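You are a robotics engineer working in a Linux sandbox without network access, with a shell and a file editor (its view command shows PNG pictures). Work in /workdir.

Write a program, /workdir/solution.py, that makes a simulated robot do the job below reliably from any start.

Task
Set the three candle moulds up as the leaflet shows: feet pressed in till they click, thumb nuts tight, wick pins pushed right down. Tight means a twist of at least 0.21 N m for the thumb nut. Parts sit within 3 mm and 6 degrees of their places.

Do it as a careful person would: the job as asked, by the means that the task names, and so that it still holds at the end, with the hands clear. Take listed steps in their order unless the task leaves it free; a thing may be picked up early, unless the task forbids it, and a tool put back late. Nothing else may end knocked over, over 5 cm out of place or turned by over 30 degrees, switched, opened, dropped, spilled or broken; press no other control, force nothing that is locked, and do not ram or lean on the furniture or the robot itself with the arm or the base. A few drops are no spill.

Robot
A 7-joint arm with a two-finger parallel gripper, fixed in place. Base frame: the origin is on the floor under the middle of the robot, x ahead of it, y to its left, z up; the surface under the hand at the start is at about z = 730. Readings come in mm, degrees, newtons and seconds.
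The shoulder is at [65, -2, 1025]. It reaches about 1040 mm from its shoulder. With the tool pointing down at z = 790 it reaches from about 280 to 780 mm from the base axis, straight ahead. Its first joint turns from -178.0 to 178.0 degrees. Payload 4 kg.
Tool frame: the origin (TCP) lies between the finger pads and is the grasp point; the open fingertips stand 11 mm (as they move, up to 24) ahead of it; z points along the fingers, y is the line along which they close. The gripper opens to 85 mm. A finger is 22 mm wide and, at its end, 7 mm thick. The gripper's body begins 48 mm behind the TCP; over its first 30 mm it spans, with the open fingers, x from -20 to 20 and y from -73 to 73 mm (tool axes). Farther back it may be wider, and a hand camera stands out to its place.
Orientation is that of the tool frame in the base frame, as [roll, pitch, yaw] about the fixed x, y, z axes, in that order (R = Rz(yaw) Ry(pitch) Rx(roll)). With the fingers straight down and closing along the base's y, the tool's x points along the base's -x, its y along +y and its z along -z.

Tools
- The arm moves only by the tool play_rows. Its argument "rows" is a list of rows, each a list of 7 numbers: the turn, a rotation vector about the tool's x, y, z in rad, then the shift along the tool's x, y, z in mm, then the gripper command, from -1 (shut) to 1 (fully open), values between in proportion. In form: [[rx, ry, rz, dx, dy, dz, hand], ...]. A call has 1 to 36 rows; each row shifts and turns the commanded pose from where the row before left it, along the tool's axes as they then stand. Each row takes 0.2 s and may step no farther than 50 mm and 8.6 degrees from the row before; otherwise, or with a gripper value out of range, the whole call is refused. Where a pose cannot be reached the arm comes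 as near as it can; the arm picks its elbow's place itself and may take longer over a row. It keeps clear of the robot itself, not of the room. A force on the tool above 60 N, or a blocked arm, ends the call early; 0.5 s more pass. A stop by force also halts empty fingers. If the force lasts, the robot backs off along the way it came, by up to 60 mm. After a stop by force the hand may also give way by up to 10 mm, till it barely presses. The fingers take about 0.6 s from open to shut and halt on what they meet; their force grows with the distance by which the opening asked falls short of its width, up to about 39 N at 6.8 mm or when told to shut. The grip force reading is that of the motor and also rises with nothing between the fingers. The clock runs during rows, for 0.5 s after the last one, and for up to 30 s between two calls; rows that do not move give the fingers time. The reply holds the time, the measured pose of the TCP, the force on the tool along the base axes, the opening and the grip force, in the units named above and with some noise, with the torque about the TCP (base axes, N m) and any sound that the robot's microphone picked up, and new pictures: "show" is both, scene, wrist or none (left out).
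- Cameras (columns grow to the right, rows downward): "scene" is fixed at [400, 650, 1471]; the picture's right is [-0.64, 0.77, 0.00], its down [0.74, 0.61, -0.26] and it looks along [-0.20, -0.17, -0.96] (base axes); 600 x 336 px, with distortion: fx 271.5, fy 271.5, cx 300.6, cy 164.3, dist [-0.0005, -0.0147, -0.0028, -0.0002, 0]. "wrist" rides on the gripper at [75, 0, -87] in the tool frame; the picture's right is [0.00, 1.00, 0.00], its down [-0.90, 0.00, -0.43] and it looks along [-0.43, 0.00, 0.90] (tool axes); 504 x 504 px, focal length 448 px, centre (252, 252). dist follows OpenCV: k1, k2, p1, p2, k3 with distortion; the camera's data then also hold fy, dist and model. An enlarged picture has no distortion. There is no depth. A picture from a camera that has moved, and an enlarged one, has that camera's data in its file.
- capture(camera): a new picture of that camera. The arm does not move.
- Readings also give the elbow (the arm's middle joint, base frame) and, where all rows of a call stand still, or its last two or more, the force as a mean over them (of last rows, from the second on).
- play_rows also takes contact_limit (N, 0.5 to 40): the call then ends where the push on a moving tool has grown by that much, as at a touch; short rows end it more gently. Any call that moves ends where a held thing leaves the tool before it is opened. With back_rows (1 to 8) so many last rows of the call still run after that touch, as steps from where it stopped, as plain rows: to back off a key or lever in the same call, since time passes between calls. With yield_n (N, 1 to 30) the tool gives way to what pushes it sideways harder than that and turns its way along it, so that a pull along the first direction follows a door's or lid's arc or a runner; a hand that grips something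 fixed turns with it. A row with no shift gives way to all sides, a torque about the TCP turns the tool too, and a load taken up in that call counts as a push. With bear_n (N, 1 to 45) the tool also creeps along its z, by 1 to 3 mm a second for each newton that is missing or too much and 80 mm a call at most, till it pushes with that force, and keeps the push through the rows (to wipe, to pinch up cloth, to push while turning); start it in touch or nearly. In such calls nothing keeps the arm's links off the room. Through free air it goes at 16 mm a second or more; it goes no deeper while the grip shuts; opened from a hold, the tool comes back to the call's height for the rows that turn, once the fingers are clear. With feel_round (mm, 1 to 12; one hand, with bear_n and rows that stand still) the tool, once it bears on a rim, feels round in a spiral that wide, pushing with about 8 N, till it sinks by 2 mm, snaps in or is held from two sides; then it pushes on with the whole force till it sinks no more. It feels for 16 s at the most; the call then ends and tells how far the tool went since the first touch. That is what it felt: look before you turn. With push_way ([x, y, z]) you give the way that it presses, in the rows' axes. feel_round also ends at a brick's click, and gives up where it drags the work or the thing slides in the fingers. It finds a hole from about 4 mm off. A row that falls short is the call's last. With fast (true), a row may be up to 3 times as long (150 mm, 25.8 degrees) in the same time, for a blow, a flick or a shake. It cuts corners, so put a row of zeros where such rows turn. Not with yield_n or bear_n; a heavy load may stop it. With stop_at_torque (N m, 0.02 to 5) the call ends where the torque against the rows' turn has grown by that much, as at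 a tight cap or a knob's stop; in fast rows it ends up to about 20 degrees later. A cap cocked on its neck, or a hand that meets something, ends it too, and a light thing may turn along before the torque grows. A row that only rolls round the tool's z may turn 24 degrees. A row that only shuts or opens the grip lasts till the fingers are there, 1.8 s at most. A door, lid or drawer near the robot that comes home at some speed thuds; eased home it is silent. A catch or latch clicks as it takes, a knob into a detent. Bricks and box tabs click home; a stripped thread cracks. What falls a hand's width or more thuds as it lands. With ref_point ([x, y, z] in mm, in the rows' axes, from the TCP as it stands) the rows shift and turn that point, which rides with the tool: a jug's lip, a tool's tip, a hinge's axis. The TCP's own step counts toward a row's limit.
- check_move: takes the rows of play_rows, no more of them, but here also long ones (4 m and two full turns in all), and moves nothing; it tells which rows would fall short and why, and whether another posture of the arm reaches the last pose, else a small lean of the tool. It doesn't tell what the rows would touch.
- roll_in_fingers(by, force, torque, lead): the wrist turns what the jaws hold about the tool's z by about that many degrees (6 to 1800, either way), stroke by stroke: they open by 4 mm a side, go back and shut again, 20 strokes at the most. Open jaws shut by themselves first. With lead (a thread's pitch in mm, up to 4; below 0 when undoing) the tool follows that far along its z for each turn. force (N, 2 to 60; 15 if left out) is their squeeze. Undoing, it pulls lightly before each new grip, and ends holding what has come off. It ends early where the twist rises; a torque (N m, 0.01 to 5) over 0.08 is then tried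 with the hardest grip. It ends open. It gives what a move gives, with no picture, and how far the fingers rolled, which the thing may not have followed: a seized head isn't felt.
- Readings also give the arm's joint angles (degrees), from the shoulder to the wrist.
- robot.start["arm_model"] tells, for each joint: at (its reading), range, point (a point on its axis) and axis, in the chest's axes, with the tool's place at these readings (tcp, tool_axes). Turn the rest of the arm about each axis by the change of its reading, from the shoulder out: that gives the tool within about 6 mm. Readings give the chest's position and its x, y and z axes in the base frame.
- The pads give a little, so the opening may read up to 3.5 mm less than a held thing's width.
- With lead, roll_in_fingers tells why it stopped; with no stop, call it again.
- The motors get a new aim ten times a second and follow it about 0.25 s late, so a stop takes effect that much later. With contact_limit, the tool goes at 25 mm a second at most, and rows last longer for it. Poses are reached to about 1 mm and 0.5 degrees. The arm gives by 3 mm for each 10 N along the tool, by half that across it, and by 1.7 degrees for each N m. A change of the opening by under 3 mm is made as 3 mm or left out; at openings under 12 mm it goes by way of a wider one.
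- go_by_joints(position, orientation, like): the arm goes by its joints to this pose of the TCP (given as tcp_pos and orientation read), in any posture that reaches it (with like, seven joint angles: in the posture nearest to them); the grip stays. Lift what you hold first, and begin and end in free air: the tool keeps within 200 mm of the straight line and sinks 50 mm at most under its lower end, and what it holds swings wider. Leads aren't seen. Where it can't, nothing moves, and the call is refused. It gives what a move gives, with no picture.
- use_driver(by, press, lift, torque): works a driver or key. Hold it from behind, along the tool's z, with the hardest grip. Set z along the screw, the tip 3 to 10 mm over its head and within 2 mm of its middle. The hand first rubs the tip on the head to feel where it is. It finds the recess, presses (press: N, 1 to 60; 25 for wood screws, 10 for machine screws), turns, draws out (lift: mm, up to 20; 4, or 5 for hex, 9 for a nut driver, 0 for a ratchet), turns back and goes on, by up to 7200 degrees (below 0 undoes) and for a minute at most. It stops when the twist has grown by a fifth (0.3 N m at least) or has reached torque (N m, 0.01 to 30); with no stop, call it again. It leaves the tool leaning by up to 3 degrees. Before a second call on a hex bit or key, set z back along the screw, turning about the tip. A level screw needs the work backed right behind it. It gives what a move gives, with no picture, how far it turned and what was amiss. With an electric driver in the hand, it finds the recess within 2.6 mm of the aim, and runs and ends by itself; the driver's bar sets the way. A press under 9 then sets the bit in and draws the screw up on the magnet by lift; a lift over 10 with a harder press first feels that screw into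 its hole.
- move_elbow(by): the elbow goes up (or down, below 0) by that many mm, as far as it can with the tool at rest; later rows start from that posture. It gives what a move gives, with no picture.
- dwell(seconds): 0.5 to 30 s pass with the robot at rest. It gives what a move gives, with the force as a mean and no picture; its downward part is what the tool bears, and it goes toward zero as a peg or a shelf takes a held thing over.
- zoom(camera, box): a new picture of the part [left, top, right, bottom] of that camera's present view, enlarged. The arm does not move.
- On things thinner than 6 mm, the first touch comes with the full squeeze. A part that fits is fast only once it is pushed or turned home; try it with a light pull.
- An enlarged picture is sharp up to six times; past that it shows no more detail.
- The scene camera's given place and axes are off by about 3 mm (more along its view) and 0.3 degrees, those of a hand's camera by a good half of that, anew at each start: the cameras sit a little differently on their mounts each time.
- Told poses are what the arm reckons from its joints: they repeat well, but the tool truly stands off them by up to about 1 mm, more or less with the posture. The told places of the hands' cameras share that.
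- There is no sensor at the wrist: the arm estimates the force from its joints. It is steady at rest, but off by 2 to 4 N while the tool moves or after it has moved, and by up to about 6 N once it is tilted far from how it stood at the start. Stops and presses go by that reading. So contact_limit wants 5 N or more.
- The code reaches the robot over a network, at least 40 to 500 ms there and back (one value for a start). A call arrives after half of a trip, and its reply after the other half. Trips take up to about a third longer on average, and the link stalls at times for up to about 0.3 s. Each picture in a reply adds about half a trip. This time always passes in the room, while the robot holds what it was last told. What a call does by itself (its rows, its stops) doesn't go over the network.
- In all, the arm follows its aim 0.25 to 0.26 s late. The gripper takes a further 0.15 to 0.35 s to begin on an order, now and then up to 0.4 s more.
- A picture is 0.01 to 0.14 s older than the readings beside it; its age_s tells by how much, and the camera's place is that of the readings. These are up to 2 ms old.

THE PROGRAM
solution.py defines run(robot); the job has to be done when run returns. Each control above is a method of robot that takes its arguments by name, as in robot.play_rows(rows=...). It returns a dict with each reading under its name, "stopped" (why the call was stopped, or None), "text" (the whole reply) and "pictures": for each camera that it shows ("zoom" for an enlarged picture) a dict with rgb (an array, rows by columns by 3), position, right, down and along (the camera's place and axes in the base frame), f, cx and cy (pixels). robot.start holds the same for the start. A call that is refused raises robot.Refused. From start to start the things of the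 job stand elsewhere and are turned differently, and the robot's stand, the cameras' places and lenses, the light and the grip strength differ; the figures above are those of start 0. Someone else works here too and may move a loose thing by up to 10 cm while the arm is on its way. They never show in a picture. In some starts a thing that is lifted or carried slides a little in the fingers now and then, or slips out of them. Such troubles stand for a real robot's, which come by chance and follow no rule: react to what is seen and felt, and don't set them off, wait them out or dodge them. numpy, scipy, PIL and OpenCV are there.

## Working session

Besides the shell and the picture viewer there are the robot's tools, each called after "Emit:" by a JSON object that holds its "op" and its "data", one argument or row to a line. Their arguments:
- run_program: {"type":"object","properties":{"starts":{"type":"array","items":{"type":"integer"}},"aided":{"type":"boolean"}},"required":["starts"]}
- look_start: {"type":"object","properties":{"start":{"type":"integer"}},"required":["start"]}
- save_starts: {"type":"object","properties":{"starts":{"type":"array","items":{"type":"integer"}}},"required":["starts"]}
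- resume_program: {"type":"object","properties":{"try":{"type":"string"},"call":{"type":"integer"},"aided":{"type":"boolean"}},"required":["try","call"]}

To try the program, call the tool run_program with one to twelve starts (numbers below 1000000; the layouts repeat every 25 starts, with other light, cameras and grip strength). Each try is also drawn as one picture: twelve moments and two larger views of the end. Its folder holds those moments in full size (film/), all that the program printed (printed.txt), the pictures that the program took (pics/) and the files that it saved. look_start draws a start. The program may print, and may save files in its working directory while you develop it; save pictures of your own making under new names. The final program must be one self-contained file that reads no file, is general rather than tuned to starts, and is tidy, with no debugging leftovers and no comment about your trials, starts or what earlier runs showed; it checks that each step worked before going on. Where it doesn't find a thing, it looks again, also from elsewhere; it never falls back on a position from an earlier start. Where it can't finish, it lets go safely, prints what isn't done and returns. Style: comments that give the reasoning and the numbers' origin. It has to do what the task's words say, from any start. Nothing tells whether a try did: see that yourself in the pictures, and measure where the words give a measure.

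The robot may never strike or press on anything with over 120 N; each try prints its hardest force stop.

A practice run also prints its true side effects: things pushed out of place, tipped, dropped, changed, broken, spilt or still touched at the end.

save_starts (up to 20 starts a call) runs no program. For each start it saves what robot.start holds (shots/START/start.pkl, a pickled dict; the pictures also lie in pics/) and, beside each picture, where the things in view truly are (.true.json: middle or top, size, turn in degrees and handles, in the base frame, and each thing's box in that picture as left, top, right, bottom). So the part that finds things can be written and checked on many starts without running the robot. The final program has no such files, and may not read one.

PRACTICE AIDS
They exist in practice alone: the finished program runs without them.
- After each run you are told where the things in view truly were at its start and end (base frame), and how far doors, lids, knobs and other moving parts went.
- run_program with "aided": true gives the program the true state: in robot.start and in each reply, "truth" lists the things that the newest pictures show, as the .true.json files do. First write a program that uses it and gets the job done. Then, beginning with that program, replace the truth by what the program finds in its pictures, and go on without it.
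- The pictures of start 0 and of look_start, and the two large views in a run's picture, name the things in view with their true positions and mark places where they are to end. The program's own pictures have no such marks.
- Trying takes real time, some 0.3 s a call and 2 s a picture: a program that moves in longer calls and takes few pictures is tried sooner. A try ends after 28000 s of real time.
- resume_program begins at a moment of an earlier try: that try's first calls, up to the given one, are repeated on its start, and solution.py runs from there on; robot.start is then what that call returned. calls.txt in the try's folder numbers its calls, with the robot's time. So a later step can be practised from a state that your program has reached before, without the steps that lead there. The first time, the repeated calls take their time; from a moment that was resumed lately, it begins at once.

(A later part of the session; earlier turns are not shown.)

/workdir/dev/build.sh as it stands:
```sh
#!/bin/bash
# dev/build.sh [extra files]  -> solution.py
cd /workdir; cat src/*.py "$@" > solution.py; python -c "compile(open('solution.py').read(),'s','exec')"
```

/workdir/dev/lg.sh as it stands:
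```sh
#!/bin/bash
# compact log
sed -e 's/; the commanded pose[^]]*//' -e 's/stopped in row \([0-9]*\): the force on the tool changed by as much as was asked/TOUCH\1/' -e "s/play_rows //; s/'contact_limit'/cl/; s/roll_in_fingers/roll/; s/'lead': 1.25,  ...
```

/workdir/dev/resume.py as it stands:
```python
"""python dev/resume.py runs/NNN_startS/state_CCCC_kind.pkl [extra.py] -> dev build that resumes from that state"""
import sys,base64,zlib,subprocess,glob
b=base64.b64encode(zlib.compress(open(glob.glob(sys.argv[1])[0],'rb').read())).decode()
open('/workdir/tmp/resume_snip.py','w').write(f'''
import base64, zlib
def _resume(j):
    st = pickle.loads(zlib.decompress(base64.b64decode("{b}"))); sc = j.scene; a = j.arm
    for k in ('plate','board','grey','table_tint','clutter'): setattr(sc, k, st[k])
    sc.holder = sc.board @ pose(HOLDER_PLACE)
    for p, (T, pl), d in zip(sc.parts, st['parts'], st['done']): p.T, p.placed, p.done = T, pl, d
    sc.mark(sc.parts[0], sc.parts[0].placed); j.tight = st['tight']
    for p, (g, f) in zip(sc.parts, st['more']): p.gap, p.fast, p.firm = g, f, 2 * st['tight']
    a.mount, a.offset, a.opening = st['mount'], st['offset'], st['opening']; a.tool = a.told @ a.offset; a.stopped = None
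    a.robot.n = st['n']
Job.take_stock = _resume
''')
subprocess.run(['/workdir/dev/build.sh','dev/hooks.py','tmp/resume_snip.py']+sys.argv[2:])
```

```bash
cd /workdir && dev/lg.sh 052_start206 170 | grep -v -E "roll|turned|glide" | head -90; python dev/resume.py runs/047_start208/state_0259_tube.pkl && echo ok
```

```text
 307 0 == bridge [381.5 421. 739. ] y89.5 t0.0 real 232s
 307 0 !! TROUBLE Cornered(there is no room to take the bridge) choose:1641 < take:1650 < install:1836 < finish:1973 < attend_to:1958
 322 606 find bridge 2 [(0.88, [380, 222, 746], 0)] 1s [v1, v2]
 322 606 grasp (0.0, 0.0, 0.0, 0.0, 0.0) direct lean 0
 325 613 gate bridge 0.86 moved [ 0.2 -0. 0. ] tilt 0.0 v3
 331 621 took 23.9
 333 624 held [ 0.84 92. ] slid [-0. 0.4 -0.6] 0.5 [v4]
 337 628 held [ 0.82 92. ] slid [-0. 0. -0.1] 0.1 [v5]
 342 636 * {cl: 6} [449.6, 420.3, 879.9] F [0.4, -1.3, 1.7] w 23.9 [TOUCH18]
 343 638 * {cl: 14} [449.3, 419.3, 874.4] F [0.9, -1.2, 2.1] w 23.9 [TOUCH7]
 346 641 inspect 1.18 0.93 [ 0. -0.2 1.2] y179.8 t0.4 v6
 346 641 == thumb nut [241.2 355.7 730.1] y-0.2 t12.1 real 323s
 346 641 grasp (0.0, -7.5, 0.0, -6.0, 0.0) staged lean 5
 349 648 gate thumb nut 0.81 moved [0.3 0.3 2.5] tilt 14.6 v7
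 355 656 took 28.9
 357 660 held [ 0.91 138. ] slid [-0.1 0.5 -0.8] 0.3 [v8]
 360 666 * {cl: 5} [317.9, 376.5, 767.1] F [1.2, -1.1, 2.7] w 28.9 [TOUCH5]
 362 668 grasp (0.0, 7.5, 0.0, 0.0, 0.0) direct lean 8
 365 673 gate thumb nut 0.66 moved [-0.6 -0.5 -0.8] tilt 0.0 v9
 371 681 took 28.9
 373 685 held [ 0.9 147. ] slid [0.1 0.4 0.1] 0.6 [v10]
 377 688 held [ 0.9 147. ] slid [ 0. 0. -0.] 0.3 [v11]
 382 694 * {cl: 6} [449.7, 542.2, 897.3] F [2.4, 1.4, 2.4] w 28.9 [TOUCH7]
 385 697 inspect 8.24 0.81 [-0.8 0.2 8.2] y120.2 t0.5 v12
 388 702 inspect 7.93 0.9 [-0.6 0.4 7.9] y120.2 t0.5 v13
 398 771 inspect 5.17 0.89 [-0.5 0.3 5.2] y89.6 t0.5 v14
 408 841 inspect 2.64 0.82 [-0.4 0.3 2.6] y59.8 t0.4 v15
 418 898 inspect 0.68 0.8 [-0.5 0.3 0.7] y178.3 t0.5 v16
 418 898 == thumb nut [301. 564.2 739. ] y2.0 t0.0 real 497s
 418 898 grasp (0.0, 0.0, 0.0, 0.0, 0.0) direct lean 0
 421 904 gate thumb nut 0.67 moved [-0. -0. 0.] tilt 0.0 v17
 427 912 took 28.9
 429 918 held [ 0.9 143. ] slid [ 0.7 0.4 -0.4] 0.7 [v18]
 433 920 held [ 0.92 143. ] slid [ 0. 0. -0.] 0.2 [v19]
 438 927 * {cl: 6} [449.8, 296.1, 896.7] F [-0.4, -2.0, 1.9] w 28.9 [TOUCH8]
 441 929 inspect 7.76 0.79 [-0.4 0. 7.8] y-179.7 t0.7 v20
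 444 935 inspect 7.57 0.96 [-0.4 0.2 7.6] y-179.8 t0.7 v21
 454 1006 inspect 4.77 0.94 [-0.3 0.1 4.8] y150.9 t0.7 v22
 464 1077 inspect 2.36 0.99 [-0.3 0.2 2.4] y120.4 t0.6 v23
 474 1136 inspect 0.23 0.91 [-0.4 0.1 0.2] y-122.4 t0.8 v24
 474 1136 == thumb nut [449.9 544.9 863.2] y88.2 t0.0 real 684s
 477 1140 inspect 0.56 0.81 [-0.4 0.2 0.6] y177.6 t0.3 v25
 487 1156 inspect 0.32 0.91 [-0.3 0.2 0.3] y-122.1 t0.7 v26
 497 1173 inspect 0.51 0.82 [-0.5 0.2 0.5] y148.0 t0.5 v27
 507 1189 inspect 0.36 0.89 [-0.3 0.2 0.4] y-152.7 t0.8 v28
 517 1205 inspect 0.37 0.79 [-0.4 0.2 0.4] y118.0 t0.5 v29
 527 1222 inspect 0.22 0.88 [-0.3 0.2 0.2] y177.9 t0.8 v30
 537 1239 inspect 0.37 0.75 [-0.5 0.1 0.4] y89.1 t0.3 v31
 547 1262 inspect 0.12 0.88 [-0.4 0.1 0.1] y148.3 t0.8 v32
 557 1286 inspect 0.5 0.81 [-0.6 0.2 0.5] y84.3 t0.5 v33
 567 1308 inspect 0.43 0.81 [-0.4 0.3 0.4] y136.1 t0.9 v34
 574 1327 == wick pin [554.2 422. 739. ] y-86.5 t0.8 real 823s
 574 1327 grasp (0.0, 0.0, 0.0, 0.0, 0.0) direct lean 1
 577 1333 gate wick pin 0.77 moved [ 0. -0. -0.] tilt 1.0 v35
 583 1341 took 14.8
 586 1344 held [ 0.86 221. ] slid [-0.2 0.4 0.2] 0.3 [v36, v37]
 591 1348 held [ 0.92 221. ] slid [-0.2 0.1 0.2] 0.1 [v38, v39]
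 597 1364 * {cl: 6} [450.4, 495.0, 890.3] F [0.2, -0.2, 0.0] w 14.8 [TOUCH19]
 600 1367 inspect -0.9 0.83 [-0.4 -0.4 -0.9] y-0.4 t0.6 v40
 606 1378 * {cl: 12} [449.8, 495.3, 907.1] F [0.7, -1.6, 1.8] w 0.0 [TOUCH9]
 608 1380 pressed 0.46
 608 1380 == wick pin [554.3 359.5 739. ] y-89.9 t0.8 real 861s
 608 1380 grasp (0.0, 0.0, 0.0, 0.0, 0.0) direct lean 1
 611 1389 gate wick pin 0.75 moved [-0.4 -0.6 -0. ] tilt 1.4 v41
 617 1398 took 14.8
 620 1401 held [ 0.91 222. ] slid [0. 0.4 1.2] 0.4 [v42, v43]
 625 1404 held [ 0.94 222. ] slid [-0. 0. 0.1] 0.0 [v44, v45]
 631 1421 * {cl: 6} [449.7, 419.8, 891.3] F [-0.5, -0.6, 3.2] w 14.8 [TOUCH18]
 634 1424 inspect -0.36 0.93 [ 0.1 0.3 -0.4] y-0.1 t0.4 v46
 640 1434 * {cl: 12} [450.9, 419.6, 907.0] F [0.1, 0.2, 2.4] w 0.0 [TOUCH8]
 642 1436 pressed -0.41
 642 1436 == wick pin [553.9 480.5 739. ] y-89.7 t0.7 real 898s
 642 1436 grasp (0.0, 7.5, 0.0, 0.0, 0.0) direct lean 7
 645 1445 gate wick pin 0.66 moved [ 0.6 -1.8 0. ] tilt 0.5 v47
 651 1453 took 14.8
 654 1457 held [ 0.86 191. ] slid [-0.1 0.4 0.2] 0.8 [v48, v49]
 659 1461 held [ 0.81 188. ] slid [-0.1 -0. 0.1] 0.1 [v50, v51]
 665 1477 * {cl: 6} [449.0, 344.3, 898.4] F [-0.5, -1.4, 0.4] w 14.8 [TOUCH14]
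 668 1480 inspect 3.43 0.82 [ 0.1 -0.2 3.4] y-67.6 t0.1 v52
 674 1491 * {cl: 12} [449.9, 345.6, 906.8] F [-0.6, -1.6, 3.1] w 0.0 [TOUCH10]
 676 1494 pressed -0.39
ok
```

Emit:
{"op": "resume_program", "data": {
  "try": "047_start208",
  "call": 259,
  "aided": true
}}

```text
start 208: the program ran to its end; ended at 1419 s after 439 calls; force stops 0; side effects: none; picture: runs/053_start208/film.png
truly, at the start (base frame, mm): square mould tube middle [622.0, 143.0, 779.0], turned 145.0 degrees; wick pin middle [604.0, 430.0, 799.0], turned -90.0 degrees; round mould tube middle [392.0, 170.0, 779.0], turned -46.0 degrees; wick pin middle [604.0, 371.0, 799.0], turned -90.0 degrees; six-sided mould tube middle [360.0, 91.0, 779.0], turned -86.0 degrees; wick pin middle [604.0, 309.0, 799.0], turned -90.0 degrees; wick bridge middle [398.0, 370.0, 746.0], turned -90.0 degrees; square mould foot middle [505.0, 631.0, 753.0], turned -68.0 degrees; round mould foot middle [580.0, 595.0, 753.0], turned -90.0 degrees; six-sided mould foot middle [294.0, 646.0, 752.0], turned -72.0 degrees; thumb nut middle [291.0, 502.0, 740.0], turned -149.0 degrees; thumb nut middle [305.0, 258.0, 747.0], turned 20.0 degrees; candle mould board middle [470.0, 370.0, 754.0], turned -90.0 degrees; mould base plate middle [500.0, 370.0, 809.0], turned -90.0 degrees
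truly, at the end (base frame, mm): square mould tube middle [501.0, 445.0, 808.0], turned 90.0 degrees; wick pin middle [501.0, 445.0, 822.0], turned -105.0 degrees; round mould tube middle [501.0, 370.0, 808.0], turned -138.0 degrees; wick pin middle [502.0, 370.0, 822.0], turned 45.0 degrees; six-sided mould tube middle [500.0, 295.0, 808.0], turned -30.0 degrees; wick pin middle [501.0, 295.0, 822.0], turned 59.0 degrees; wick bridge middle [501.0, 370.0, 855.0], turned -90.0 degrees; square mould foot middle [501.0, 445.0, 765.0], turned 0.0 degrees; round mould foot middle [501.0, 370.0, 765.0], turned -45.0 degrees; six-sided mould foot middle [500.0, 295.0, 765.0], turned 31.0 degrees; thumb nut middle [501.0, 494.0, 870.0], turned -67.0 degrees; thumb nut middle [500.0, 246.0, 870.0], turned 33.0 degrees; mould base plate middle [501.0, 370.0, 809.0], turned -90.0 degrees; candle mould board middle [470.0, 370.0, 754.0], turned -90.0 degrees; candle mould leaflet middle [808.0, 424.0, 863.0], turned -84.0 degrees; candle tin lid middle [730.0, 110.0, 737.0], turned -90.0 degrees
Trouble: there is no room to take the square tube.
The moulds are set up.
```

```bash
cd /workdir && dev/lg.sh 053_start208 170 | grep -v -E "roll|turned|glide" | awk 'NR<22 || /pin|cl: 6|cl: 14/' | head -60; python dev/resume.py runs/047_start210/state_0580_pin.pkl && echo ok
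```

```text
 259 0 == square tube [566.8 446.1 761.8] y175.3 t89.9 real 209s
 259 0 !! TROUBLE Cornered(there is no room to take the square tube) choose:1641 < take:1650 < install:1836 < finish:1973 < attend_to:1958
 274 474 find square tube 2 [(0.77, [576, 520, 761], 85)] 0s [v1, v2]
 274 474 grasp (0.0, 97.5, 1.0, 0.0, 0.0) staged lean 14
 277 485 gate square tube 0.76 moved [-2.4 -1.9 -1.9] tilt 90.0 v3
 283 494 took 42.9
 285 502 held [ 0.92 157. ] slid [-1.2 -0.7 1.1] 0.3 [v4]
 290 509 grasp (0.0, -45.0, 0.0, 0.0, 0.0) staged lean 45
 293 526 gate square tube 0.71 moved [-20.5 33.7 0.1] tilt 89.6 v5
 299 534 took 43.2
 301 539 held [ 0.94 88. ] slid [-0.3 -0.6 -0.4] 0.4 [v6]
 304 543 * {cl: 5} [445.3, 155.2, 808.3] F [0.4, -0.2, 0.5] w 43.2 [TOUCH5]
 306 546 grasp (0.0, 0.0, 0.0, 0.0, 0.0) direct lean 0
 309 554 gate square tube 0.86 moved [ 0.8 0.5 -0.4] tilt 0.0 v7
 315 562 took 42.9
 317 568 held [ 0.9 174. ] slid [ 0. -0.7 -0.9] 0.3 [v8]
 321 571 held [ 0.87 174. ] slid [ 0. -0. -0.] 0.1 [v9]
 326 577 * {cl: 6} [501.2, 443.9, 839.7] F [-1.3, -1.1, 0.1] w 42.9 [TOUCH10]
 329 579 inspect -0.41 0.88 [ 0.1 0.3 -0.4] y-89.8 t0.4 v10
 329 579 == bridge [398.3 369.5 739. ] y89.9 t0.0 real 314s
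 329 579 grasp (0.0, 0.0, 0.0, 0.0, 0.0) direct lean 0
 349 603 * {cl: 6} [501.6, 368.4, 875.4] F [0.0, -0.4, 0.5] w 24.1 [TOUCH20]
 375 637 * {cl: 6} [497.5, 495.4, 902.1] F [-0.6, -0.6, 1.5] w 28.7 [TOUCH9]
 431 864 * {cl: 6} [500.2, 245.4, 896.6] F [1.0, -0.9, 2.2] w 29.3 [TOUCH8]
 567 1242 == wick pin [605.4 428.6 739. ] y-90.0 t1.0 real 798s
 570 1249 gate wick pin 0.64 moved [-0.2 -1.8 0. ] tilt 0.1 v42
 589 1267 * {cl: 6} [502.4, 444.7, 990.9] F [-1.5, -0.4, 0.8] w 14.8 [TOUCH6]
 590 1269 * {cl: 14} [502.3, 445.3, 990.7] F [-0.2, -0.5, 1.4] w 14.8 [TOUCH8]
 603 1278 * {cl: 6} [503.2, 444.3, 990.7] F [-1.2, -0.5, 0.6] w 14.8 [TOUCH7]
 604 1280 * {cl: 14} [502.9, 445.4, 990.4] F [-1.2, -1.6, 0.7] w 14.8 [TOUCH8]
 618 1299 * {cl: 6} [502.4, 442.3, 898.4] F [-2.0, -0.9, 0.3] w 14.8 [TOUCH15]
 629 1313 == wick pin [605.4 370.5 739. ] y-90.2 t1.0 real 846s
 632 1321 gate wick pin 0.7 moved [-0.1 0.7 0. ] tilt 0.3 v56
 652 1352 * {cl: 6} [502.3, 370.3, 898.7] F [-1.5, -3.1, 0.8] w 14.8 [TOUCH15]
 663 1365 == wick pin [605.4 307.9 739. ] y-81.4 t1.1 real 880s
 666 1373 gate wick pin 0.76 moved [0.5 0.4 0. ] tilt 1.0 v62
 686 1404 * {cl: 6} [501.7, 294.0, 891.1] F [0.2, 0.3, 1.9] w 14.8 [TOUCH19]
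ok
```

Emit:
{"op": "resume_program", "data": {
  "try": "047_start210",
  "call": 580,
  "aided": true
}}

```text
start 210: the program ran to its end; ended at 2349 s after 470 calls; force stops 6, the hardest at 69 N; side effects: mould pin on the floor; picture: runs/054_start210/film.png
truly, at the start (base frame, mm): square mould tube middle [660.0, 156.0, 779.0], turned 160.0 degrees; wick pin middle [654.0, 430.0, 799.0], turned -90.0 degrees; round mould tube middle [403.0, 183.0, 779.0], turned -102.0 degrees; wick pin middle [654.0, 371.0, 799.0], turned -90.0 degrees; six-sided mould tube middle [538.0, 123.0, 779.0], turned 139.0 degrees; wick pin middle [654.0, 309.0, 799.0], turned -90.0 degrees; wick bridge middle [448.0, 370.0, 746.0], turned -90.0 degrees; square mould foot middle [504.0, 630.0, 753.0], turned -33.0 degrees; round mould foot middle [617.0, 577.0, 753.0], turned -139.0 degrees; six-sided mould foot middle [376.0, 569.0, 753.0], turned 57.0 degrees; thumb nut middle [381.0, 411.0, 747.0], turned 139.0 degrees; thumb nut middle [353.0, 238.0, 747.0], turned -84.0 degrees; leaf cloth middle [684.0, -62.0, 751.0], its own corners [[585.0, -51.0, 740.0], [673.0, -29.0, 731.0], [839.0, 1.0, 740.0], [684.0, -172.0, 732.0]], 28% lying open; mould base plate middle [550.0, 370.0, 809.0], turned -90.0 degrees; candle mould board middle [520.0, 370.0, 754.0], turned -90.0 degrees; candle tin lid middle [780.0, 110.0, 737.0], turned -90.0 degrees
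truly, at the end (base frame, mm): square mould tube middle [550.0, 445.0, 808.0], turned -180.0 degrees; wick pin middle [550.0, 369.0, 822.0], turned -112.0 degrees; round mould tube middle [550.0, 370.0, 808.0], turned -22.0 degrees; six-sided mould tube middle [550.0, 295.0, 808.0], turned -150.0 degrees; wick pin middle [550.0, 295.0, 822.0], turned -68.0 degrees; wick bridge middle [550.0, 369.0, 855.0], turned -90.0 degrees; square mould foot middle [550.0, 445.0, 765.0], turned 0.0 degrees; round mould foot middle [550.0, 370.0, 765.0], turned -88.0 degrees; six-sided mould foot middle [550.0, 295.0, 765.0], turned -29.0 degrees; thumb nut middle [550.0, 246.0, 870.0], turned 79.0 degrees; thumb nut middle [550.0, 494.0, 870.0], turned -6.0 degrees; mould base plate middle [550.0, 370.0, 809.0], turned -90.0 degrees; candle mould board middle [520.0, 370.0, 754.0], turned -90.0 degrees; candle mould leaflet middle [865.0, 422.0, 863.0], turned -102.0 degrees
Trouble: there is no room to take the wick pin.
Trouble: there is no room to take the wick pin.
Trouble: the arm fell short.
Trouble: the arm fell short.
Trouble: the arm fell short.
Trouble: the arm fell short.
Trouble: the arm fell short.
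Trouble: the wick pin slipped out.
Trouble: there is no room to take the wick pin.
Trouble: the wick pin is not to be seen.
Not done. Still left: 1 wick pin to fit.
```

```bash
cd /workdir && dev/lg.sh 054_start210 260 | grep -v -E "roll|turned|glide" | head -130 | cut -c1-250
```

```text
 580 0 == thumb nut [549.9 493.3 861.5] y83.7 t0.0 real 661s
 580 0 == wick pin [605.7 360.6 742.5] y166.3 t87.9 real 661s
 580 0 !! TROUBLE Cornered(there is no room to take the wick pin) choose:1641 < take:1650 < install:1836 < finish:1973 < attend_to:1958
 587 1268 * {cl: 10} [625.0, 451.8, 772.1] F [0.6, -0.4, 1.1] w 0.0 [TOUCH2]
 595 1280 find wick pin 2 [(0.79, [620, 425, 746], 89)] 1s [v1, v2]
 595 1280 !! TROUBLE Cornered(there is no room to take the wick pin) choose:1641 < take:1650 < install:1836 < finish:1973 < attend_to:1958
 602 1316 * {cl: 10} [625.1, 464.6, 771.7] F [2.1, 0.5, 4.5] w 0.0 [TOUCH3]
 610 1328 find wick pin 2 [(0.8, [619, 435, 744], 88)] 1s [v3, v4]
 610 1328 grasp (0.0, 97.5, 2.0, 9.0, 0.0) staged lean 10
 613 1344 gate wick pin 0.61 moved [ 0.3 -0.9 0. ] tilt 87.8 v5
 619 1352 took 14.7
 621 1356 held [ 0.77 44. ] slid [ 0.6 -0.2 -0. ] 1.1 [v6]
 626 1364 grasp (0.0, 37.5, 2.0, -6.0, 0.0) direct lean 50
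 628 1369 * {} [401.3, 367.8, 926.3] F [1.3, -1.0, -0.3] w 25.0 [out of reach, approached as far as the arm can: row 11 (row 11: joint 6 at its end (1 is at the shoulder); short by 5.0 mm and 1.0 degrees)]
 629 1370 * {} [401.6, 367.5, 938.2] F [0.5, -1.3, -0.1] w 25.0 [out of reach, approached as far as the arm can: row 1 (row 1: joint 6 at its end (1 is at the shoulder); short by 6.0 mm and 0.0 degrees)]
 630 1371 * {} [401.4, 367.6, 938.8] F [0.6, -2.0, 0.3] w 25.0 [out of reach, approached as far as the arm can: row 3 (row 3: joint 6 at its end (1 is at the shoulder); short by 5.0 mm and 1.0 degrees)]
 630 1371 !! TROUBLE FellShort(the arm fell short) travel:1461 < take:1653 < install:1836 < finish:1973 < attend_to:1958
 632 1373 * {} [401.5, 370.6, 941.6] F [1.0, -3.3, 0.2] w 25.0 [out of reach, approached as far as the arm can: row 1 (row 1: joint 6 at its end (1 is at the shoulder); short by 9.0 mm and 1.0 degrees)]
 633 1374 * {} [399.4, 368.5, 955.8] F [0.4, -0.2, -0.3] w 25.0 [out of reach, approached as far as the arm can: row 1 (row 1: joint 6 at its end (1 is at the shoulder); short by 18.0 mm and 1.0 degrees)]
 634 1374 * {} [399.4, 369.2, 960.9] F [0.6, -1.6, -0.3] w 25.0 [out of reach, approached as far as the arm can: row 1 (row 1: joint 6 at its end (1 is at the shoulder); short by 14.0 mm and 0.0 degrees)]
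 651 1401 find wick pin 2 [(0.77, [401, 258, 744], 88)] 0s [v7, v8]
 651 1401 grasp (0.0, -37.5, 2.0, 6.0, 0.0) direct lean 50
 653 1409 * {} [357.3, 304.8, 1125.1] F [0.4, -1.1, 0.6] w 25.0 [out of reach, approached as far as the arm can: row 20 (row 20: joint 6 at its end (1 is at the shoulder); short by 10.0 mm and 8.0 degrees)]
 670 1440 * {} [367.9, 304.7, 1104.2] F [-0.3, -2.1, -0.2] w 25.0 [out of reach, approached as far as the arm can: row 18 (row 18: joint 6 at its end (1 is at the shoulder); short by 9.0 mm and 7.0 degrees)]
 670 1440 !! TROUBLE FellShort(the arm fell short) travel:1461 < take:1653 < install:1836 < finish:1973 < attend_to:1958
 672 1442 * {} [367.6, 304.8, 1107.0] F [-0.3, -1.7, 1.5] w 25.0 [out of reach, approached as far as the arm can: row 1 (row 1: joint 6 at its end (1 is at the shoulder); short by 16.0 mm and 0.0 degrees)]
 692 1472 find wick pin 2 [(0.77, [401, 259, 744], 87)] 0s [v9, v10]
 692 1472 grasp (0.0, 37.5, 2.0, -6.0, 0.0) direct lean 50
 694 1478 * {} [358.8, 305.1, 1121.1] F [0.8, -1.2, 0.3] w 25.0 [out of reach, approached as far as the arm can: row 12 (row 12: joint 6 at its end (1 is at the shoulder); short by 7.0 mm and 3.0 degrees)]
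 709 1503 * {} [367.6, 304.7, 1098.7] F [-0.2, -1.2, -0.5] w 25.0 [out of reach, approached as far as the arm can: row 10 (row 10: joint 6 at its end (1 is at the shoulder); short by 14.0 mm and 5.0 degrees)]
 709 1503 !! TROUBLE FellShort(the arm fell short) travel:1461 < take:1653 < install:1836 < finish:1973 < attend_to:1958
 714 1512 find wick pin 2 [(0.76, [401, 258, 745], 89)] 0s [v11, v12]
 714 1512 == wick pin [401.2 197.8 743.7] y-78.1 t88.6 real 844s
 714 1512 grasp (0.0, -37.5, 2.0, 6.0, 0.0) direct lean 51
 716 1519 * {} [358.0, 301.6, 1123.4] F [0.2, -0.2, 0.1] w 25.0 [out of reach, approached as far as the arm can: row 20 (row 20: joint 6 at its end (1 is at the shoulder); short by 11.0 mm and 7.0 degrees)]
 733 1550 * {} [366.4, 303.1, 1107.9] F [0.1, -1.4, 0.0] w 25.0 [out of reach, approached as far as the arm can: row 18 (row 18: joint 6 at its end (1 is at the shoulder); short by 6.0 mm and 6.0 degrees)]
 733 1550 !! TROUBLE FellShort(the arm fell short) travel:1461 < take:1653 < install:1836 < finish:1973 < attend_to:1958
 735 1552 * {} [366.6, 302.5, 1108.8] F [-0.2, -0.9, 0.5] w 25.0 [out of reach, approached as far as the arm can: row 1 (row 1: joint 6 at its end (1 is at the shoulder); short by 14.0 mm and 0.0 degrees)]
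 755 1582 find wick pin 2 [(0.77, [401, 259, 745], 88)] 0s [v13, v14]
 755 1582 grasp (0.0, 37.5, 2.0, -6.0, 0.0) direct lean 51
 757 1588 * {} [357.0, 302.9, 1120.8] F [0.8, -0.6, -0.4] w 25.0 [out of reach, approached as far as the arm can: row 12 (row 12: joint 6 at its end (1 is at the shoulder); short by 8.0 mm and 3.0 degrees)]
 772 1614 * {} [366.3, 302.7, 1100.5] F [1.5, -1.8, 1.5] w 25.0 [out of reach, approached as far as the arm can: row 10 (row 10: joint 6 at its end (1 is at the shoulder); short by 14.0 mm and 5.0 degrees)]
 772 1614 !! TROUBLE FellShort(the arm fell short) travel:1461 < take:1653 < install:1836 < finish:1973 < attend_to:1958
 774 1616 * {} [366.3, 302.8, 1112.1] F [0.5, -1.8, 0.8] w 25.0 [out of reach, approached as far as the arm can: row 1 (row 1: joint 6 at its end (1 is at the shoulder); short by 7.0 mm and 1.0 degrees)]
 792 1644 find wick pin 2 [(0.77, [401, 258, 746], 90)] 0s [v15, v16]
 792 1644 grasp (0.0, 90.0, 2.0, 0.0, 0.0) staged lean 0
 795 1655 gate wick pin 0.58 moved [-0.4 0. -0. ] tilt 87.6 v17
 801 1662 took 14.7
 803 1664 held [ 0.77 57. ] slid [-0.1 -0.3 -0.1] 0.6 [v18]
 808 1672 grasp (0.0, -37.5, 2.0, 6.0, 0.0) direct lean 50
 811 1681 gate wick pin 0.58 moved [1.8 1.1 0. ] tilt 86.4 v19
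 817 1689 took 14.7
 818 1690 * {} [402.2, 325.5, 1002.5] F [0.0, -2.0, 0.4] w 14.7 [out of reach, approached as far as the arm can: row 6 (row 6: joint 6 at its end (1 is at the shoulder); short by 20.0 mm and 0.0 degrees)]
 819 1691 * {} [402.6, 324.7, 1005.7] F [0.0, -1.4, -0.2] w 14.7 [out of reach, approached as far as the arm can: row 1 (row 1: joint 6 at its end (1 is at the shoulder); short by 13.0 mm and 0.0 degrees)]
 826 1704 * go_by_joints {position: [495.30864944514695, 413.9876129901628, 1276.500162892036], orientation: [-107.0959035396378, 15.860508305144151, -51.350240907643176], like: [43.42461512199707, 0.0, 0.0, 105.0, -0.8571428571428572, 1.428571428571
 827 1705 * go_by_joints {position: [493.6174902767746, 412.4579315445368, 1269.114767399215], orientation: [-107.85839191618594, -1.1405141690830853, -46.163012979088705], like: [43.42461512199707, 0.0, 0.0, 105.0, -0.7142857142857143, 2.85714285714
 828 1706 * go_by_joints {position: [491.8230687038045, 410.7739116091348, 1261.7958976033653], orientation: [-110.30058007282719, -17.852357820925135, -40.052661850285254], like: [43.42461512199707, 0.0, 0.0, 105.0, -0.5714285714285714, 4.2857142857
 829 1707 * go_by_joints {position: [489.9252215987319, 408.9390281340363, 1254.548417050019], orientation: [-115.2505898359443, -33.99502396410089, -31.74945280515684], like: [43.42461512199707, 0.0, 0.0, 105.0, -0.4285714285714286, 5.71428571428571
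 830 1708 * go_by_joints {position: [487.92363544373467, 406.9566713189928, 1247.3763561873373], orientation: [-124.99695482981728, -48.91930038305729, -18.70701317209152], like: [43.42461512199707, 0.0, 0.0, 105.0, -0.2857142857142857, 7.14285714285
 831 1708 * go_by_joints {position: [485.81796062384024, 404.82991381138066, 1240.2829828988897], orientation: [-145.02350353671724, -60.791101870494245, 4.742541875642727], like: [43.42461512199707, 0.0, 0.0, 105.0, -0.1428571428571429, 8.5714285714
 832 1709 * go_by_joints {position: [483.6079372282007, 402.5613222098087, 1233.2709441248098], orientation: [-179.98873051248393, -65.00214921438256, 43.419386843624046], like: [43.42461512199707, 0.0, 0.0, 105.0, 0.0, 10.0, 0.0]} [674.7, 128.9, 125
 833 1714 * go_by_joints {position: [468.87472023284516, 388.6048688940929, 1159.103198321823], orientation: [-179.99488427745968, -48.752149550318954, 43.4238145845866], like: [43.42461512199707, 3.75, 0.0, 101.25, 0.0, 26.25, 0.0]} [469.0, 388.7, 1
 834 1716 * go_by_joints {position: [440.55446722798564, 361.7860240138437, 1099.44356425247], orientation: [-179.9981782851293, -32.50214974475627, 43.42520534430709], like: [43.42461512199707, 7.5, 0.0, 97.5, 0.0, 42.5, 0.0]} [440.4, 361.4, 1098.5]
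 835 1718 * go_by_joints {position: [402.4145659199784, 325.6719884976261, 1058.8546620729933], orientation: [179.99937494785743, -16.252149901777305, 43.425449443871194], like: [43.42461512199707, 11.25, 0.0, 93.75, 0.0, 58.75, 0.0]} [402.3, 326.3, 
 836 1719 * go_by_joints {position: [358.9940911068249, 284.5604050656427, 1040.2402857785444], orientation: [179.99713369463115, -0.002150057797882003, 43.42499062357158], like: [43.42461512199707, 15.0, 0.0, 90.0, 0.0, 75.0, 0.0]} [359.2, 284.1, 10
 837 1725 * {} [548.3, 426.1, 1018.8] F [1.2, -0.3, 1.8] w 0.0 [stops so far: 7, the hardest at 69 N]
 837 1725 !! TROUBLE Trouble(the wick pin slipped out) check:1445 < travel:1458 < hover:1694 < put_in:1759 < install:1842 < finish:1973 < attend_to:1958
 838 1726 * {} [548.3, 426.3, 1019.1] F [1.2, -0.1, 1.8] w 0.0 [stops so far: 7, the hardest at 69 N]
 839 1727 * {} [548.3, 426.3, 1019.1] F [1.1, -0.1, 1.8] w 25.0 [stops so far: 7, the hardest at 69 N]
 840 1733 * {} [526.4, 311.0, 1074.5] F [3.1, -0.8, -0.5] w 25.0 [stops so far: 7, the hardest at 69 N]
 842 1736 * {} [430.9, 420.7, 1073.4] F [3.4, -3.1, 1.3] w 25.0 [stops so far: 7, the hardest at 69 N]
 843 1736 find wick pin 2 [(0.4, [652, 340, 741], 84), (0.35, [553, 368, 920], 17), (0.32, [635, 310, 797], 18), (0.31, [534, 417, 868], 94)] 8s [v20, v21]
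 844 1746 * {} [348.9, 568.6, 1066.6] F [2.5, -1.1, 0.3] w 25.0 [stops so far: 7, the hardest at 69 N]
 846 1749 * {} [355.6, 407.5, 1078.0] F [1.5, -0.8, 1.7] w 25.0 [stops so far: 7, the hardest at 69 N]
 848 1751 * {} [364.6, 233.6, 1083.4] F [1.3, -0.8, 1.6] w 25.0 [stops so far: 7, the hardest at 69 N]
 850 1754 * {} [375.5, 46.4, 1086.2] F [0.9, -0.1, 0.4] w 25.0 [stops so far: 7, the hardest at 69 N]
 852 1757 * {} [600.9, 42.8, 1075.0] F [2.5, -1.9, -0.4] w 25.0 [stops so far: 7, the hardest at 69 N]
 854 1760 * {} [597.8, 221.7, 1072.7] F [2.3, -0.7, 1.3] w 25.0 [stops so far: 7, the hardest at 69 N]
 856 1763 * {} [593.3, 397.1, 1063.0] F [2.2, -1.6, 0.0] w 25.0 [stops so far: 7, the hardest at 69 N]
 858 1766 * {} [587.1, 560.4, 1050.8] F [2.6, -2.9, 0.3] w 25.0 [stops so far: 7, the hardest at 69 N]
 859 1766 find wick pin 8 [(0.44, [525, 420, 817], 1), (0.42, [312, 745, 738], 90), (0.42, [312, 745, 738], 90), (0.42, [312, 745, 738], 90)] 12s 
 860 1782 * {} [508.9, 307.1, 1075.4] F [1.9, -1.6, -0.6] w 25.0 [stops so far: 7, the hardest at 69 N]
 862 1784 * {} [410.9, 415.5, 1075.1] F [3.5, -2.6, 0.0] w 25.0 [stops so far: 7, the hardest at 69 N]
 863 1784 find wick pin 2 [(0.41, [531, 419, 817], 0), (0.34, [529, 422, 888], 45), (0.33, [529, 422, 887], 45), (0.33, [529, 422, 887], 45)] 6s [v22, v23]
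 864 1794 * {} [341.1, 648.7, 1059.8] F [2.6, -1.5, 2.4] w 25.0 [stops so far: 7, the hardest at 69 N]
 866 1796 * {} [212.6, 689.8, 1059.2] F [1.8, -0.3, 1.2] w 25.0 [stops so far: 7, the hardest at 69 N]
 867 1796 find wick pin 2 [(0.42, [312, 795, 739], 92), (0.38, [307, 785, 736], 88), (0.38, [307, 785, 736], 88), (0.38, [307, 785, 736], 88)] 6s [v24, v25]
 868 1808 * {} [611.2, 306.7, 1066.3] F [1.5, -1.8, 0.6] w 25.0 [stops so far: 7, the hardest at 69 N]
 870 1811 * {} [527.8, 425.3, 1067.1] F [3.8, -3.2, 0.7] w 25.0 [stops so far: 7, the hardest at 69 N]
 871 1811 find wick pin 2 [(0.3, [640, 341, 762], 108), (0.3, [640, 341, 762], 108), (0.3, [640, 341, 762], 108), (0.29, [675, 396, 745], 88)] 7s [v26, v27]
 872 1821 * {} [610.7, 251.7, 1069.5] F [2.1, -2.7, -1.4] w 25.0 [stops so far: 7, the hardest at 69 N]
 874 1823 * {} [533.5, 374.4, 1069.6] F [2.2, -2.3, 0.8] w 25.0 [stops so far: 7, the hardest at 69 N]
 875 1823 find wick pin 2 [(0.39, [644, 396, 761], 107), (0.34, [642, 413, 797], 177), (0.27, [641, 340, 749], 93), (0.26, [654, 369, 800], 0)] 8s [v28, v29]
 876 1835 * {} [680.5, 146.3, 1065.6] F [2.4, -2.7, 0.0] w 25.0 [stops so far: 7, the hardest at 69 N]
 878 1838 * {} [631.9, 281.9, 1066.2] F [2.5, -3.1, -0.8] w 25.0 [stops so far: 7, the hardest at 69 N]
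 879 1838 find wick pin 2 [(0.45, [772, 289, 773], 47), (0.45, [772, 289, 773], 47), (0.45, [772, 289, 773], 47), (0.45, [772, 289, 773], 47)] 6s [v30, v31]
 880 1847 * {} [345.4, 588.1, 1065.4] F [3.0, -1.8, 0.9] w 25.0 [stops so far: 7, the hardest at 69 N]
 882 1850 * {} [212.7, 634.2, 1065.4] F [2.4, -1.1, -0.1] w 25.0 [stops so far: 7, the hardest at 69 N]
 883 1850 find wick pin 2 [(0.41, [298, 692, 781], 149), (0.38, [297, 679, 785], 161), (0.37, [312, 720, 737], 90), (0.37, [281, 754, 791], 180)] 6s [v32, v33]
 884 1860 * {} [568.7, 522.7, 1055.0] F [3.0, -2.4, -0.2] w 25.0 [stops so far: 7, the hardest at 69 N]
 886 1863 * {} [573.6, 360.9, 1066.4] F [3.5, -1.6, 0.4] w 25.0 [stops so far: 7, the hardest at 69 N]
 888 1865 * {} [579.0, 184.1, 1074.5] F [2.1, -1.4, 1.0] w 25.0 [stops so far: 7, the hardest at 69 N]
 890 1868 * {} [581.3, 3.2, 1075.5] F [2.1, -0.1, 0.2] w 25.0 [stops so far: 7, the hardest at 69 N]
 892 1872 * {} [357.0, 4.8, 1086.3] F [2.7, -1.6, 0.9] w 25.0 [stops so far: 7, the hardest at 69 N]
 894 1874 * {} [347.4, 197.0, 1085.3] F [2.0, -1.3, 0.7] w 25.0 [stops so far: 7, the hardest at 69 N]
 896 1877 * {} [335.0, 372.1, 1081.1] F [0.5, -1.3, 2.1] w 25.0 [stops so far: 7, the hardest at 69 N]
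 898 1880 * {} [329.5, 533.0, 1070.3] F [1.9, -1.7, 1.4] w 25.0 [stops so far: 7, the hardest at 69 N]
 899 1880 find wick pin 8 [(0.5, [637, 412, 793], 157), (0.43, [530, 420, 817], 0), (0.43, [524, 415, 817], 2), (0.41, [314, 751, 790], 180)] 12s 
 900 1896 * {} [596.7, 275.8, 1069.2] F [2.5, -1.3, -0.4] w 25.0 [stops so far: 7, the hardest at 69 N]
 902 1899 * {} [516.7, 395.3, 1069.3] F [4.5, -2.7, -0.8] w 25.0 [stops so far: 7, the hardest at 69 N]
 903 1899 find wick pin 2 [(0.38, [666, 400, 807], 172), (0.38, [666, 400, 807], 172), (0.38, [666, 400, 807], 172), (0.37, [666, 378, 805], 172)] 9s [v34, v35]
 904 1910 * {} [513.6, 307.3, 1074.0] F [2.8, -0.6, -0.9] w 25.0 [stops so far: 7, the hardest at 69 N]
 906 1913 * {} [415.0, 416.2, 1074.9] F [4.1, -1.3, -0.8] w 25.0 [stops so far: 7, the hardest at 69 N]
 907 1913 find wick pin 2 [(0.47, [539, 382, 850], 89), (0.42, [531, 419, 817], 1), (0.36, [534, 445, 864], 83), (0.35, [535, 320, 862], 97)] 6s [v36, v37]
 908 1921 * {} [341.2, 611.2, 1063.0] F [1.9, -0.9, 1.0] w 25.0 [stops so far: 7, the hardest at 69 N]
 910 1924 * {} [212.6, 656.8, 1062.7] F [3.3, -2.7, 0.5] w 25.0 [stops so far: 7, the hardest at 69 N]
 911 1924 find wick pin 2 [(0.38, [262, 762, 791], 180), (0.38, [270, 776, 788], 17), (0.31, [274, 801, 790], 1), (0.31, [284, 770, 788], 179)] 7s [v38, v39]
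 912 1934 * {} [340.9, 556.8, 1067.1] F [1.2, -0.6, 0.7] w 25.0 [stops so far: 7, the hardest at 69 N]
 914 1936 * {} [208.3, 604.7, 1068.0] F [1.9, -1.7, 1.5] w 25.0 [stops so far: 7, the hardest at 69 N]
 915 1936 find wick pin 2 [(0.37, [296, 701, 785], 160), (0.29, [263, 739, 790], 0), (0.28, [307, 751, 737], 89), (0.28, [307, 747, 737], 89)] 6s [v40, v41]
 916 1945 * {} [341.4, 593.8, 1063.5] F [2.4, -1.4, 2.0] w 25.0 [stops so far: 7, the hardest at 69 N]
 918 1948 * {} [210.8, 640.7, 1065.3] F [2.9, -1.5, 0.7] w 25.0 [stops so far: 7, the hardest at 69 N]
 919 1948 find wick pin 2 [(0.41, [266, 761, 791], 180), (0.41, [266, 761, 791], 180), (0.36, [277, 774, 791], 180), (0.36, [312, 722, 738], 91)] 6s [v42, v43]
 920 1959 * {} [595.3, 318.3, 1067.1] F [1.0, -1.2, -0.7] w 25.0 [stops so far: 7, the hardest at 69 N]
 922 1962 * {} [507.8, 434.1, 1068.0] F [3.6, -2.2, 0.0] w 25.0 [stops so far: 7, the hardest at 69 N]
 923 1962 find wick pin 2 [(0.41, [640, 393, 751], 95), (0.41, [667, 408, 803], 169), (0.4, [667, 408, 803], 169), (0.4, [667, 408, 803], 169)] 8s [v44, v45]
 923 1962 !! TROUBLE Cornered(there is no room to take the wick pin) choose:1641 < take:1650 < install:1836 < finish:1973 < attend_to:1958
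 924 1983 * {} [507.7, 434.1, 1068.0] F [3.6, -2.3, 0.2] w 25.0 [stops so far: 7, the hardest at 69 N]
 925 1986 * {} [519.9, 317.7, 1073.3] F [2.0, -1.4, -0.5] w 25.0 [stops so far: 7, the hardest at 69 N]
 927 1988 * {} [421.8, 426.0, 1073.0] F [3.2, -3.6, 0.9] w 25.0 [stops so far: 7, the hardest at 69 N]
```

View /workdir/runs/054_start210/film.png

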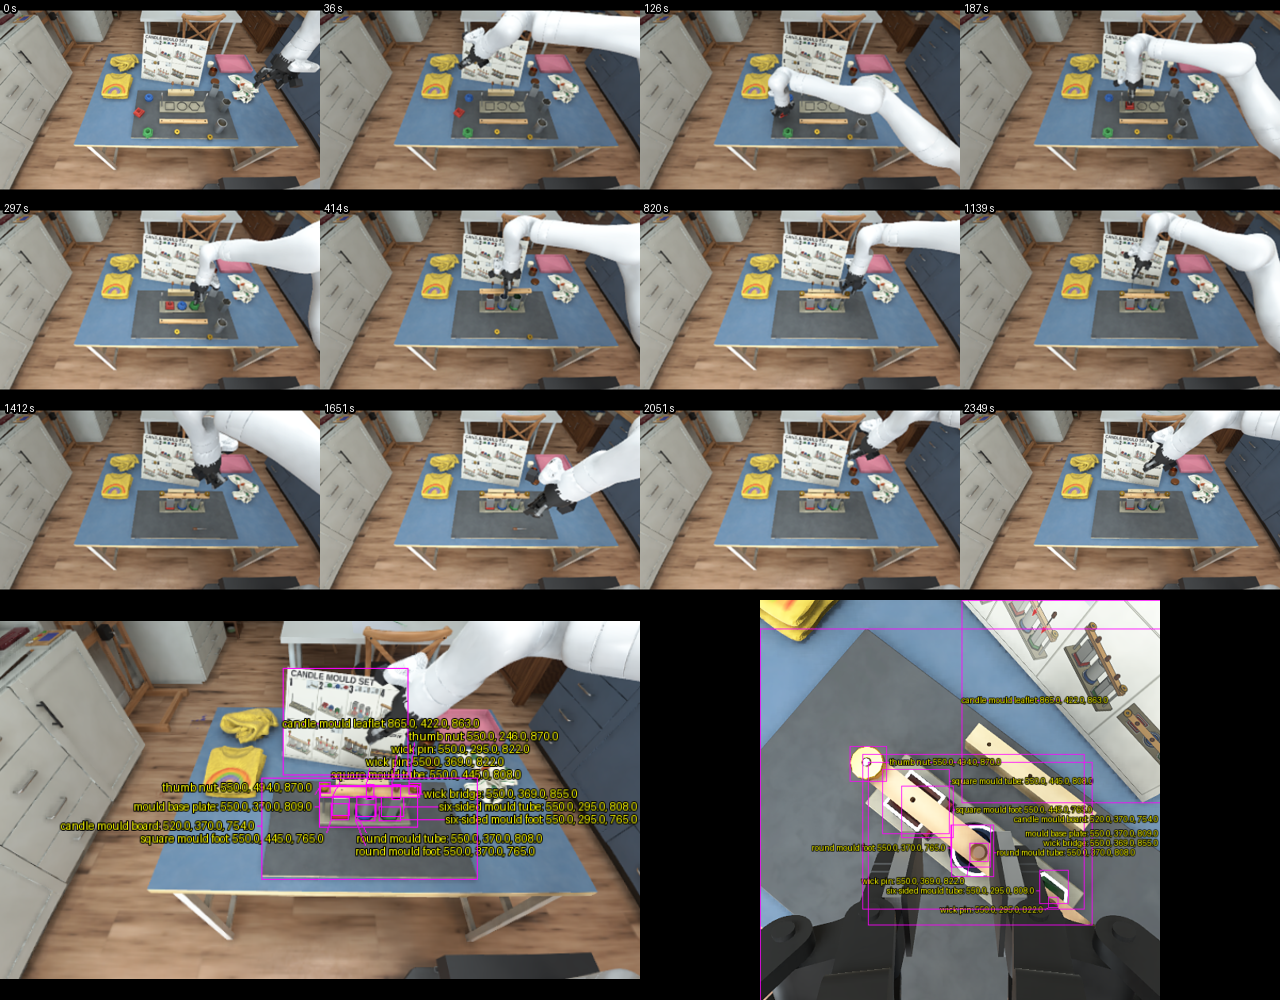

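```bash
cd /workdir && awk '$1>=816 && $1<=837' runs/054_start210/arm.txt | cut -c1-330; grep -E "^ *82[5-9]|^ *83[0-2]" runs/054_start210/log.txt | sed 's/.*like//' | cut -c60-520
```

```text
816 play_rows 1 1686.8 [402.7, 325.3, 765.1] [179.7, -48.9, -90.8] [0.4, -1.6, 0.7] [0.52, 0.16, 0.14] 14.7 [72.5, 76.5, 39.7, 53.9, -7.9, 96.0, -135.3] None
817 play_rows 6 1688.6 [402.9, 325.0, 815.9] [179.7, -48.9, -90.9] [0.1, -0.2, -0.8] [0.18, 0.15, 0.06] 14.7 [73.0, 71.8, 40.7, 54.8, -6.0, 99.2, -133.4] None
818 play_rows 24 1690.5 [402.2, 325.5, 1002.5] [179.7, -49.0, -90.9] [0.0, -2.0, 0.4] [0.61, 0.0, 0.1] 14.7 [71.9, 59.3, 43.8, 45.3, 1.4, 117.7, -125.2] None
819 play_rows 4 1691.3 [402.6, 324.7, 1005.7] [-179.5, -48.9, -91.5] [0.0, -1.4, -0.2] [0.32, 0.04, 0.18] 14.7 [73.4, 59.8, 48.4, 45.7, -1.0, 117.5, -123.3] None
820 go_by_joints 0 1693.1 [462.3, 323.5, 991.5] [-175.6, -32.1, -88.8] [0.5, -1.4, 0.0] [0.28, 0.04, 0.21] 14.7 [68.3, 50.0, 40.3, 55.4, -1.0, 98.1, -123.1] None
821 go_by_joints 0 1694.9 [506.4, 341.8, 995.9] [-168.7, -15.1, -87.3] [0.7, -2.7, -0.3] [0.53, 0.09, 0.16] 14.7 [63.2, 39.9, 32.2, 65.3, -1.3, 78.6, -123.2] None
822 go_by_joints 0 1696.6 [535.8, 370.2, 1029.1] [-159.0, 0.6, -84.8] [2.3, -2.5, -2.1] [0.52, 0.24, 0.31] 14.7 [58.3, 30.0, 24.0, 75.0, -0.8, 59.1, -123.6] None
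823 go_by_joints 0 1698.4 [547.5, 398.4, 1092.0] [-146.1, 15.1, -79.4] [3.2, -2.0, -1.3] [0.42, 0.31, 0.39] 14.7 [54.3, 20.0, 17.4, 85.5, -1.7, 39.0, -122.9] None
824 go_by_joints 0 1700.1 [536.6, 416.0, 1182.5] [-129.6, 26.6, -70.3] [3.5, -4.2, -2.6] [0.67, 0.2, 0.72] 14.7 [49.4, 10.0, 9.3, 94.8, -2.0, 20.0, -122.6] None
825 go_by_joints 0 1702.0 [499.7, 413.0, 1283.7] [-107.8, 33.0, -56.8] [5.7, -5.5, -0.7] [0.32, 0.41, 1.11] 14.7 [48.3, -0.1, 5.2, 105.3, -6.3, -0.4, -117.9] None
826 go_by_joints 0 1704.2 [476.9, 451.8, 1282.3] [-108.4, 17.2, -47.3] [49.6, -34.2, -4.3] [1.44, 1.29, 6.0] 14.7 [50.7, 1.5, 3.4, 101.2, -11.0, 4.9, -96.5] the force on the tool passed its limit at 69 N (the readings are from after the stop); the commanded pose is now the measured one
827 go_by_joints 0 1705.2 [326.9, 550.0, 1285.9] [-107.8, 16.8, -31.7] [-36.7, 36.4, -2.8] [-0.53, -1.06, -4.23] 0.0 [53.2, 0.9, -9.7, 101.7, -10.1, 4.4, -97.5] the arm was blocked; the commanded pose is now the measured one
828 go_by_joints 0 1705.9 [543.9, 351.2, 1293.5] [-105.6, 17.6, -58.5] [42.6, -49.3, 3.0] [1.13, 1.32, 6.75] 0.0 [41.4, -1.0, 5.4, 104.4, -11.8, 1.5, -96.1] the force on the tool passed its limit at 60 N (the readings are from after the stop); the commanded pose is now the measured one
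829 go_by_joints 0 1706.8 [451.6, 462.0, 1305.4] [-104.4, 17.5, -44.2] [15.5, 12.8, 12.4] [-0.94, 1.17, 0.81] 0.0 [46.4, -0.2, -3.5, 102.4, -14.9, 1.5, -92.8] the force on the tool passed its limit at 67 N (the readings are from after the stop); the commanded pose is now the measured one
830 go_by_joints 0 1707.5 [646.8, 178.3, 1283.8] [-105.4, 15.6, -77.5] [18.4, -58.1, -2.4] [1.83, 0.3, 6.23] 0.0 [30.4, 1.3, 13.5, 104.0, -13.2, -0.4, -93.2] the force on the tool passed its limit at 62 N (the readings are from after the stop); the commanded pose is now the measured one
831 go_by_joints 0 1708.3 [539.3, 375.4, 1290.6] [-104.9, 15.2, -56.5] [-33.8, 37.1, 13.8] [-1.59, 0.24, -4.26] 0.0 [40.7, 0.8, 3.0, 103.8, -16.8, -0.2, -89.2] the force on the tool passed its limit at 62 N (the readings are from after the stop); the commanded pose is now the measured one
832 go_by_joints 0 1708.9 [674.7, 128.9, 1251.8] [-107.3, 13.5, -84.2] [-7.6, 24.5, 15.3] [-0.67, 1.43, -1.86] 0.0 [28.0, 4.7, 16.8, 104.6, -18.6, -2.4, -87.4] the force on the tool passed its limit at 61 N (the readings are from after the stop); the commanded pose is now the measured one
833 go_by_joints 0 1714.3 [469.0, 388.7, 1159.1] [179.9, -48.6, 43.4] [3.9, -3.3, -0.6] [0.43, 0.49, 0.64] 0.0 [36.8, 4.1, -7.3, 100.9, 2.1, 26.5, -1.9] None
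834 go_by_joints 0 1715.9 [440.4, 361.4, 1098.5] [179.8, -32.6, 43.5] [4.1, -1.8, 1.6] [0.25, 0.58, 0.42] 0.0 [42.2, 7.5, -1.6, 97.7, 0.8, 42.2, -0.7] None
835 go_by_joints 0 1717.5 [402.3, 326.3, 1058.9] [-179.9, -16.4, 43.3] [2.9, -0.1, 0.8] [0.1, 0.48, 0.12] 0.0 [41.9, 11.3, -1.8, 93.8, 0.3, 58.5, -0.4] None
836 go_by_joints 0 1719.1 [359.2, 284.1, 1040.1] [179.9, -0.3, 43.3] [1.5, 0.3, 1.4] [0.16, 0.34, 0.1] 0.0 [42.0, 14.9, -1.9, 90.3, 0.6, 74.6, -0.6] None
837 play_rows 27 1725.1 [548.3, 426.1, 1018.8] [179.6, 37.4, -90.3] [1.2, -0.3, 1.8] [-0.12, 0.09, 0.23] 0.0 [33.2, 36.0, 13.4, 73.2, -47.9, 63.9, -94.3] None
, 1.4285714285714284, -105.68571428571428]} [476.9, 451.8, 1282.3] F [49.6, -34.2, -4.3] w 14.7 ['stops so far: 1, the hardest at 69 N', 'stopped: the force on the tool passed its limit at 69 N (the readings are from after the stop); the commanded pose is now the measured one']
, 2.8571428571428568, -88.07142857142857]} [326.9, 550.0, 1285.9] F [-36.7, 36.4, -2.8] w 0.0 ['stops so far: 2, the hardest at 69 N', 'stopped: the arm was blocked; the commanded pose is now the measured one']
, 4.285714285714286, -70.45714285714286]} [543.9, 351.2, 1293.5] F [42.6, -49.3, 3.0] w 0.0 ['heard: thud', 'stops so far: 3, the hardest at 69 N', 'stopped: the force on the tool passed its limit at 60 N (the readings are from after the stop); the commanded pose is now the measured one']
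, 5.7142857142857135, -52.84285714285714]} [451.6, 462.0, 1305.4] F [15.5, 12.8, 12.4] w 0.0 ['stops so far: 4, the hardest at 69 N', 'stopped: the force on the tool passed its limit at 67 N (the readings are from after the stop); the commanded pose is now the measured one']
, 7.142857142857143, -35.22857142857143]} [646.8, 178.3, 1283.8] F [18.4, -58.1, -2.4] w 0.0 ['stops so far: 5, the hardest at 69 N', 'stopped: the force on the tool passed its limit at 62 N (the readings are from after the stop); the commanded pose is now the measured one']
, 8.571428571428571, -17.614285714285714]} [539.3, 375.4, 1290.6] F [-33.8, 37.1, 13.8] w 0.0 ['stops so far: 6, the hardest at 69 N', 'stopped: the force on the tool passed its limit at 62 N (the readings are from after the stop); the commanded pose is now the measured one']
74.7, 128.9, 1251.8] F [-7.6, 24.5, 15.3] w 0.0 ['stops so far: 7, the hardest at 69 N', 'stopped: the force on the tool passed its limit at 61 N (the readings are from after the stop); the commanded pose is now the measured one']
```

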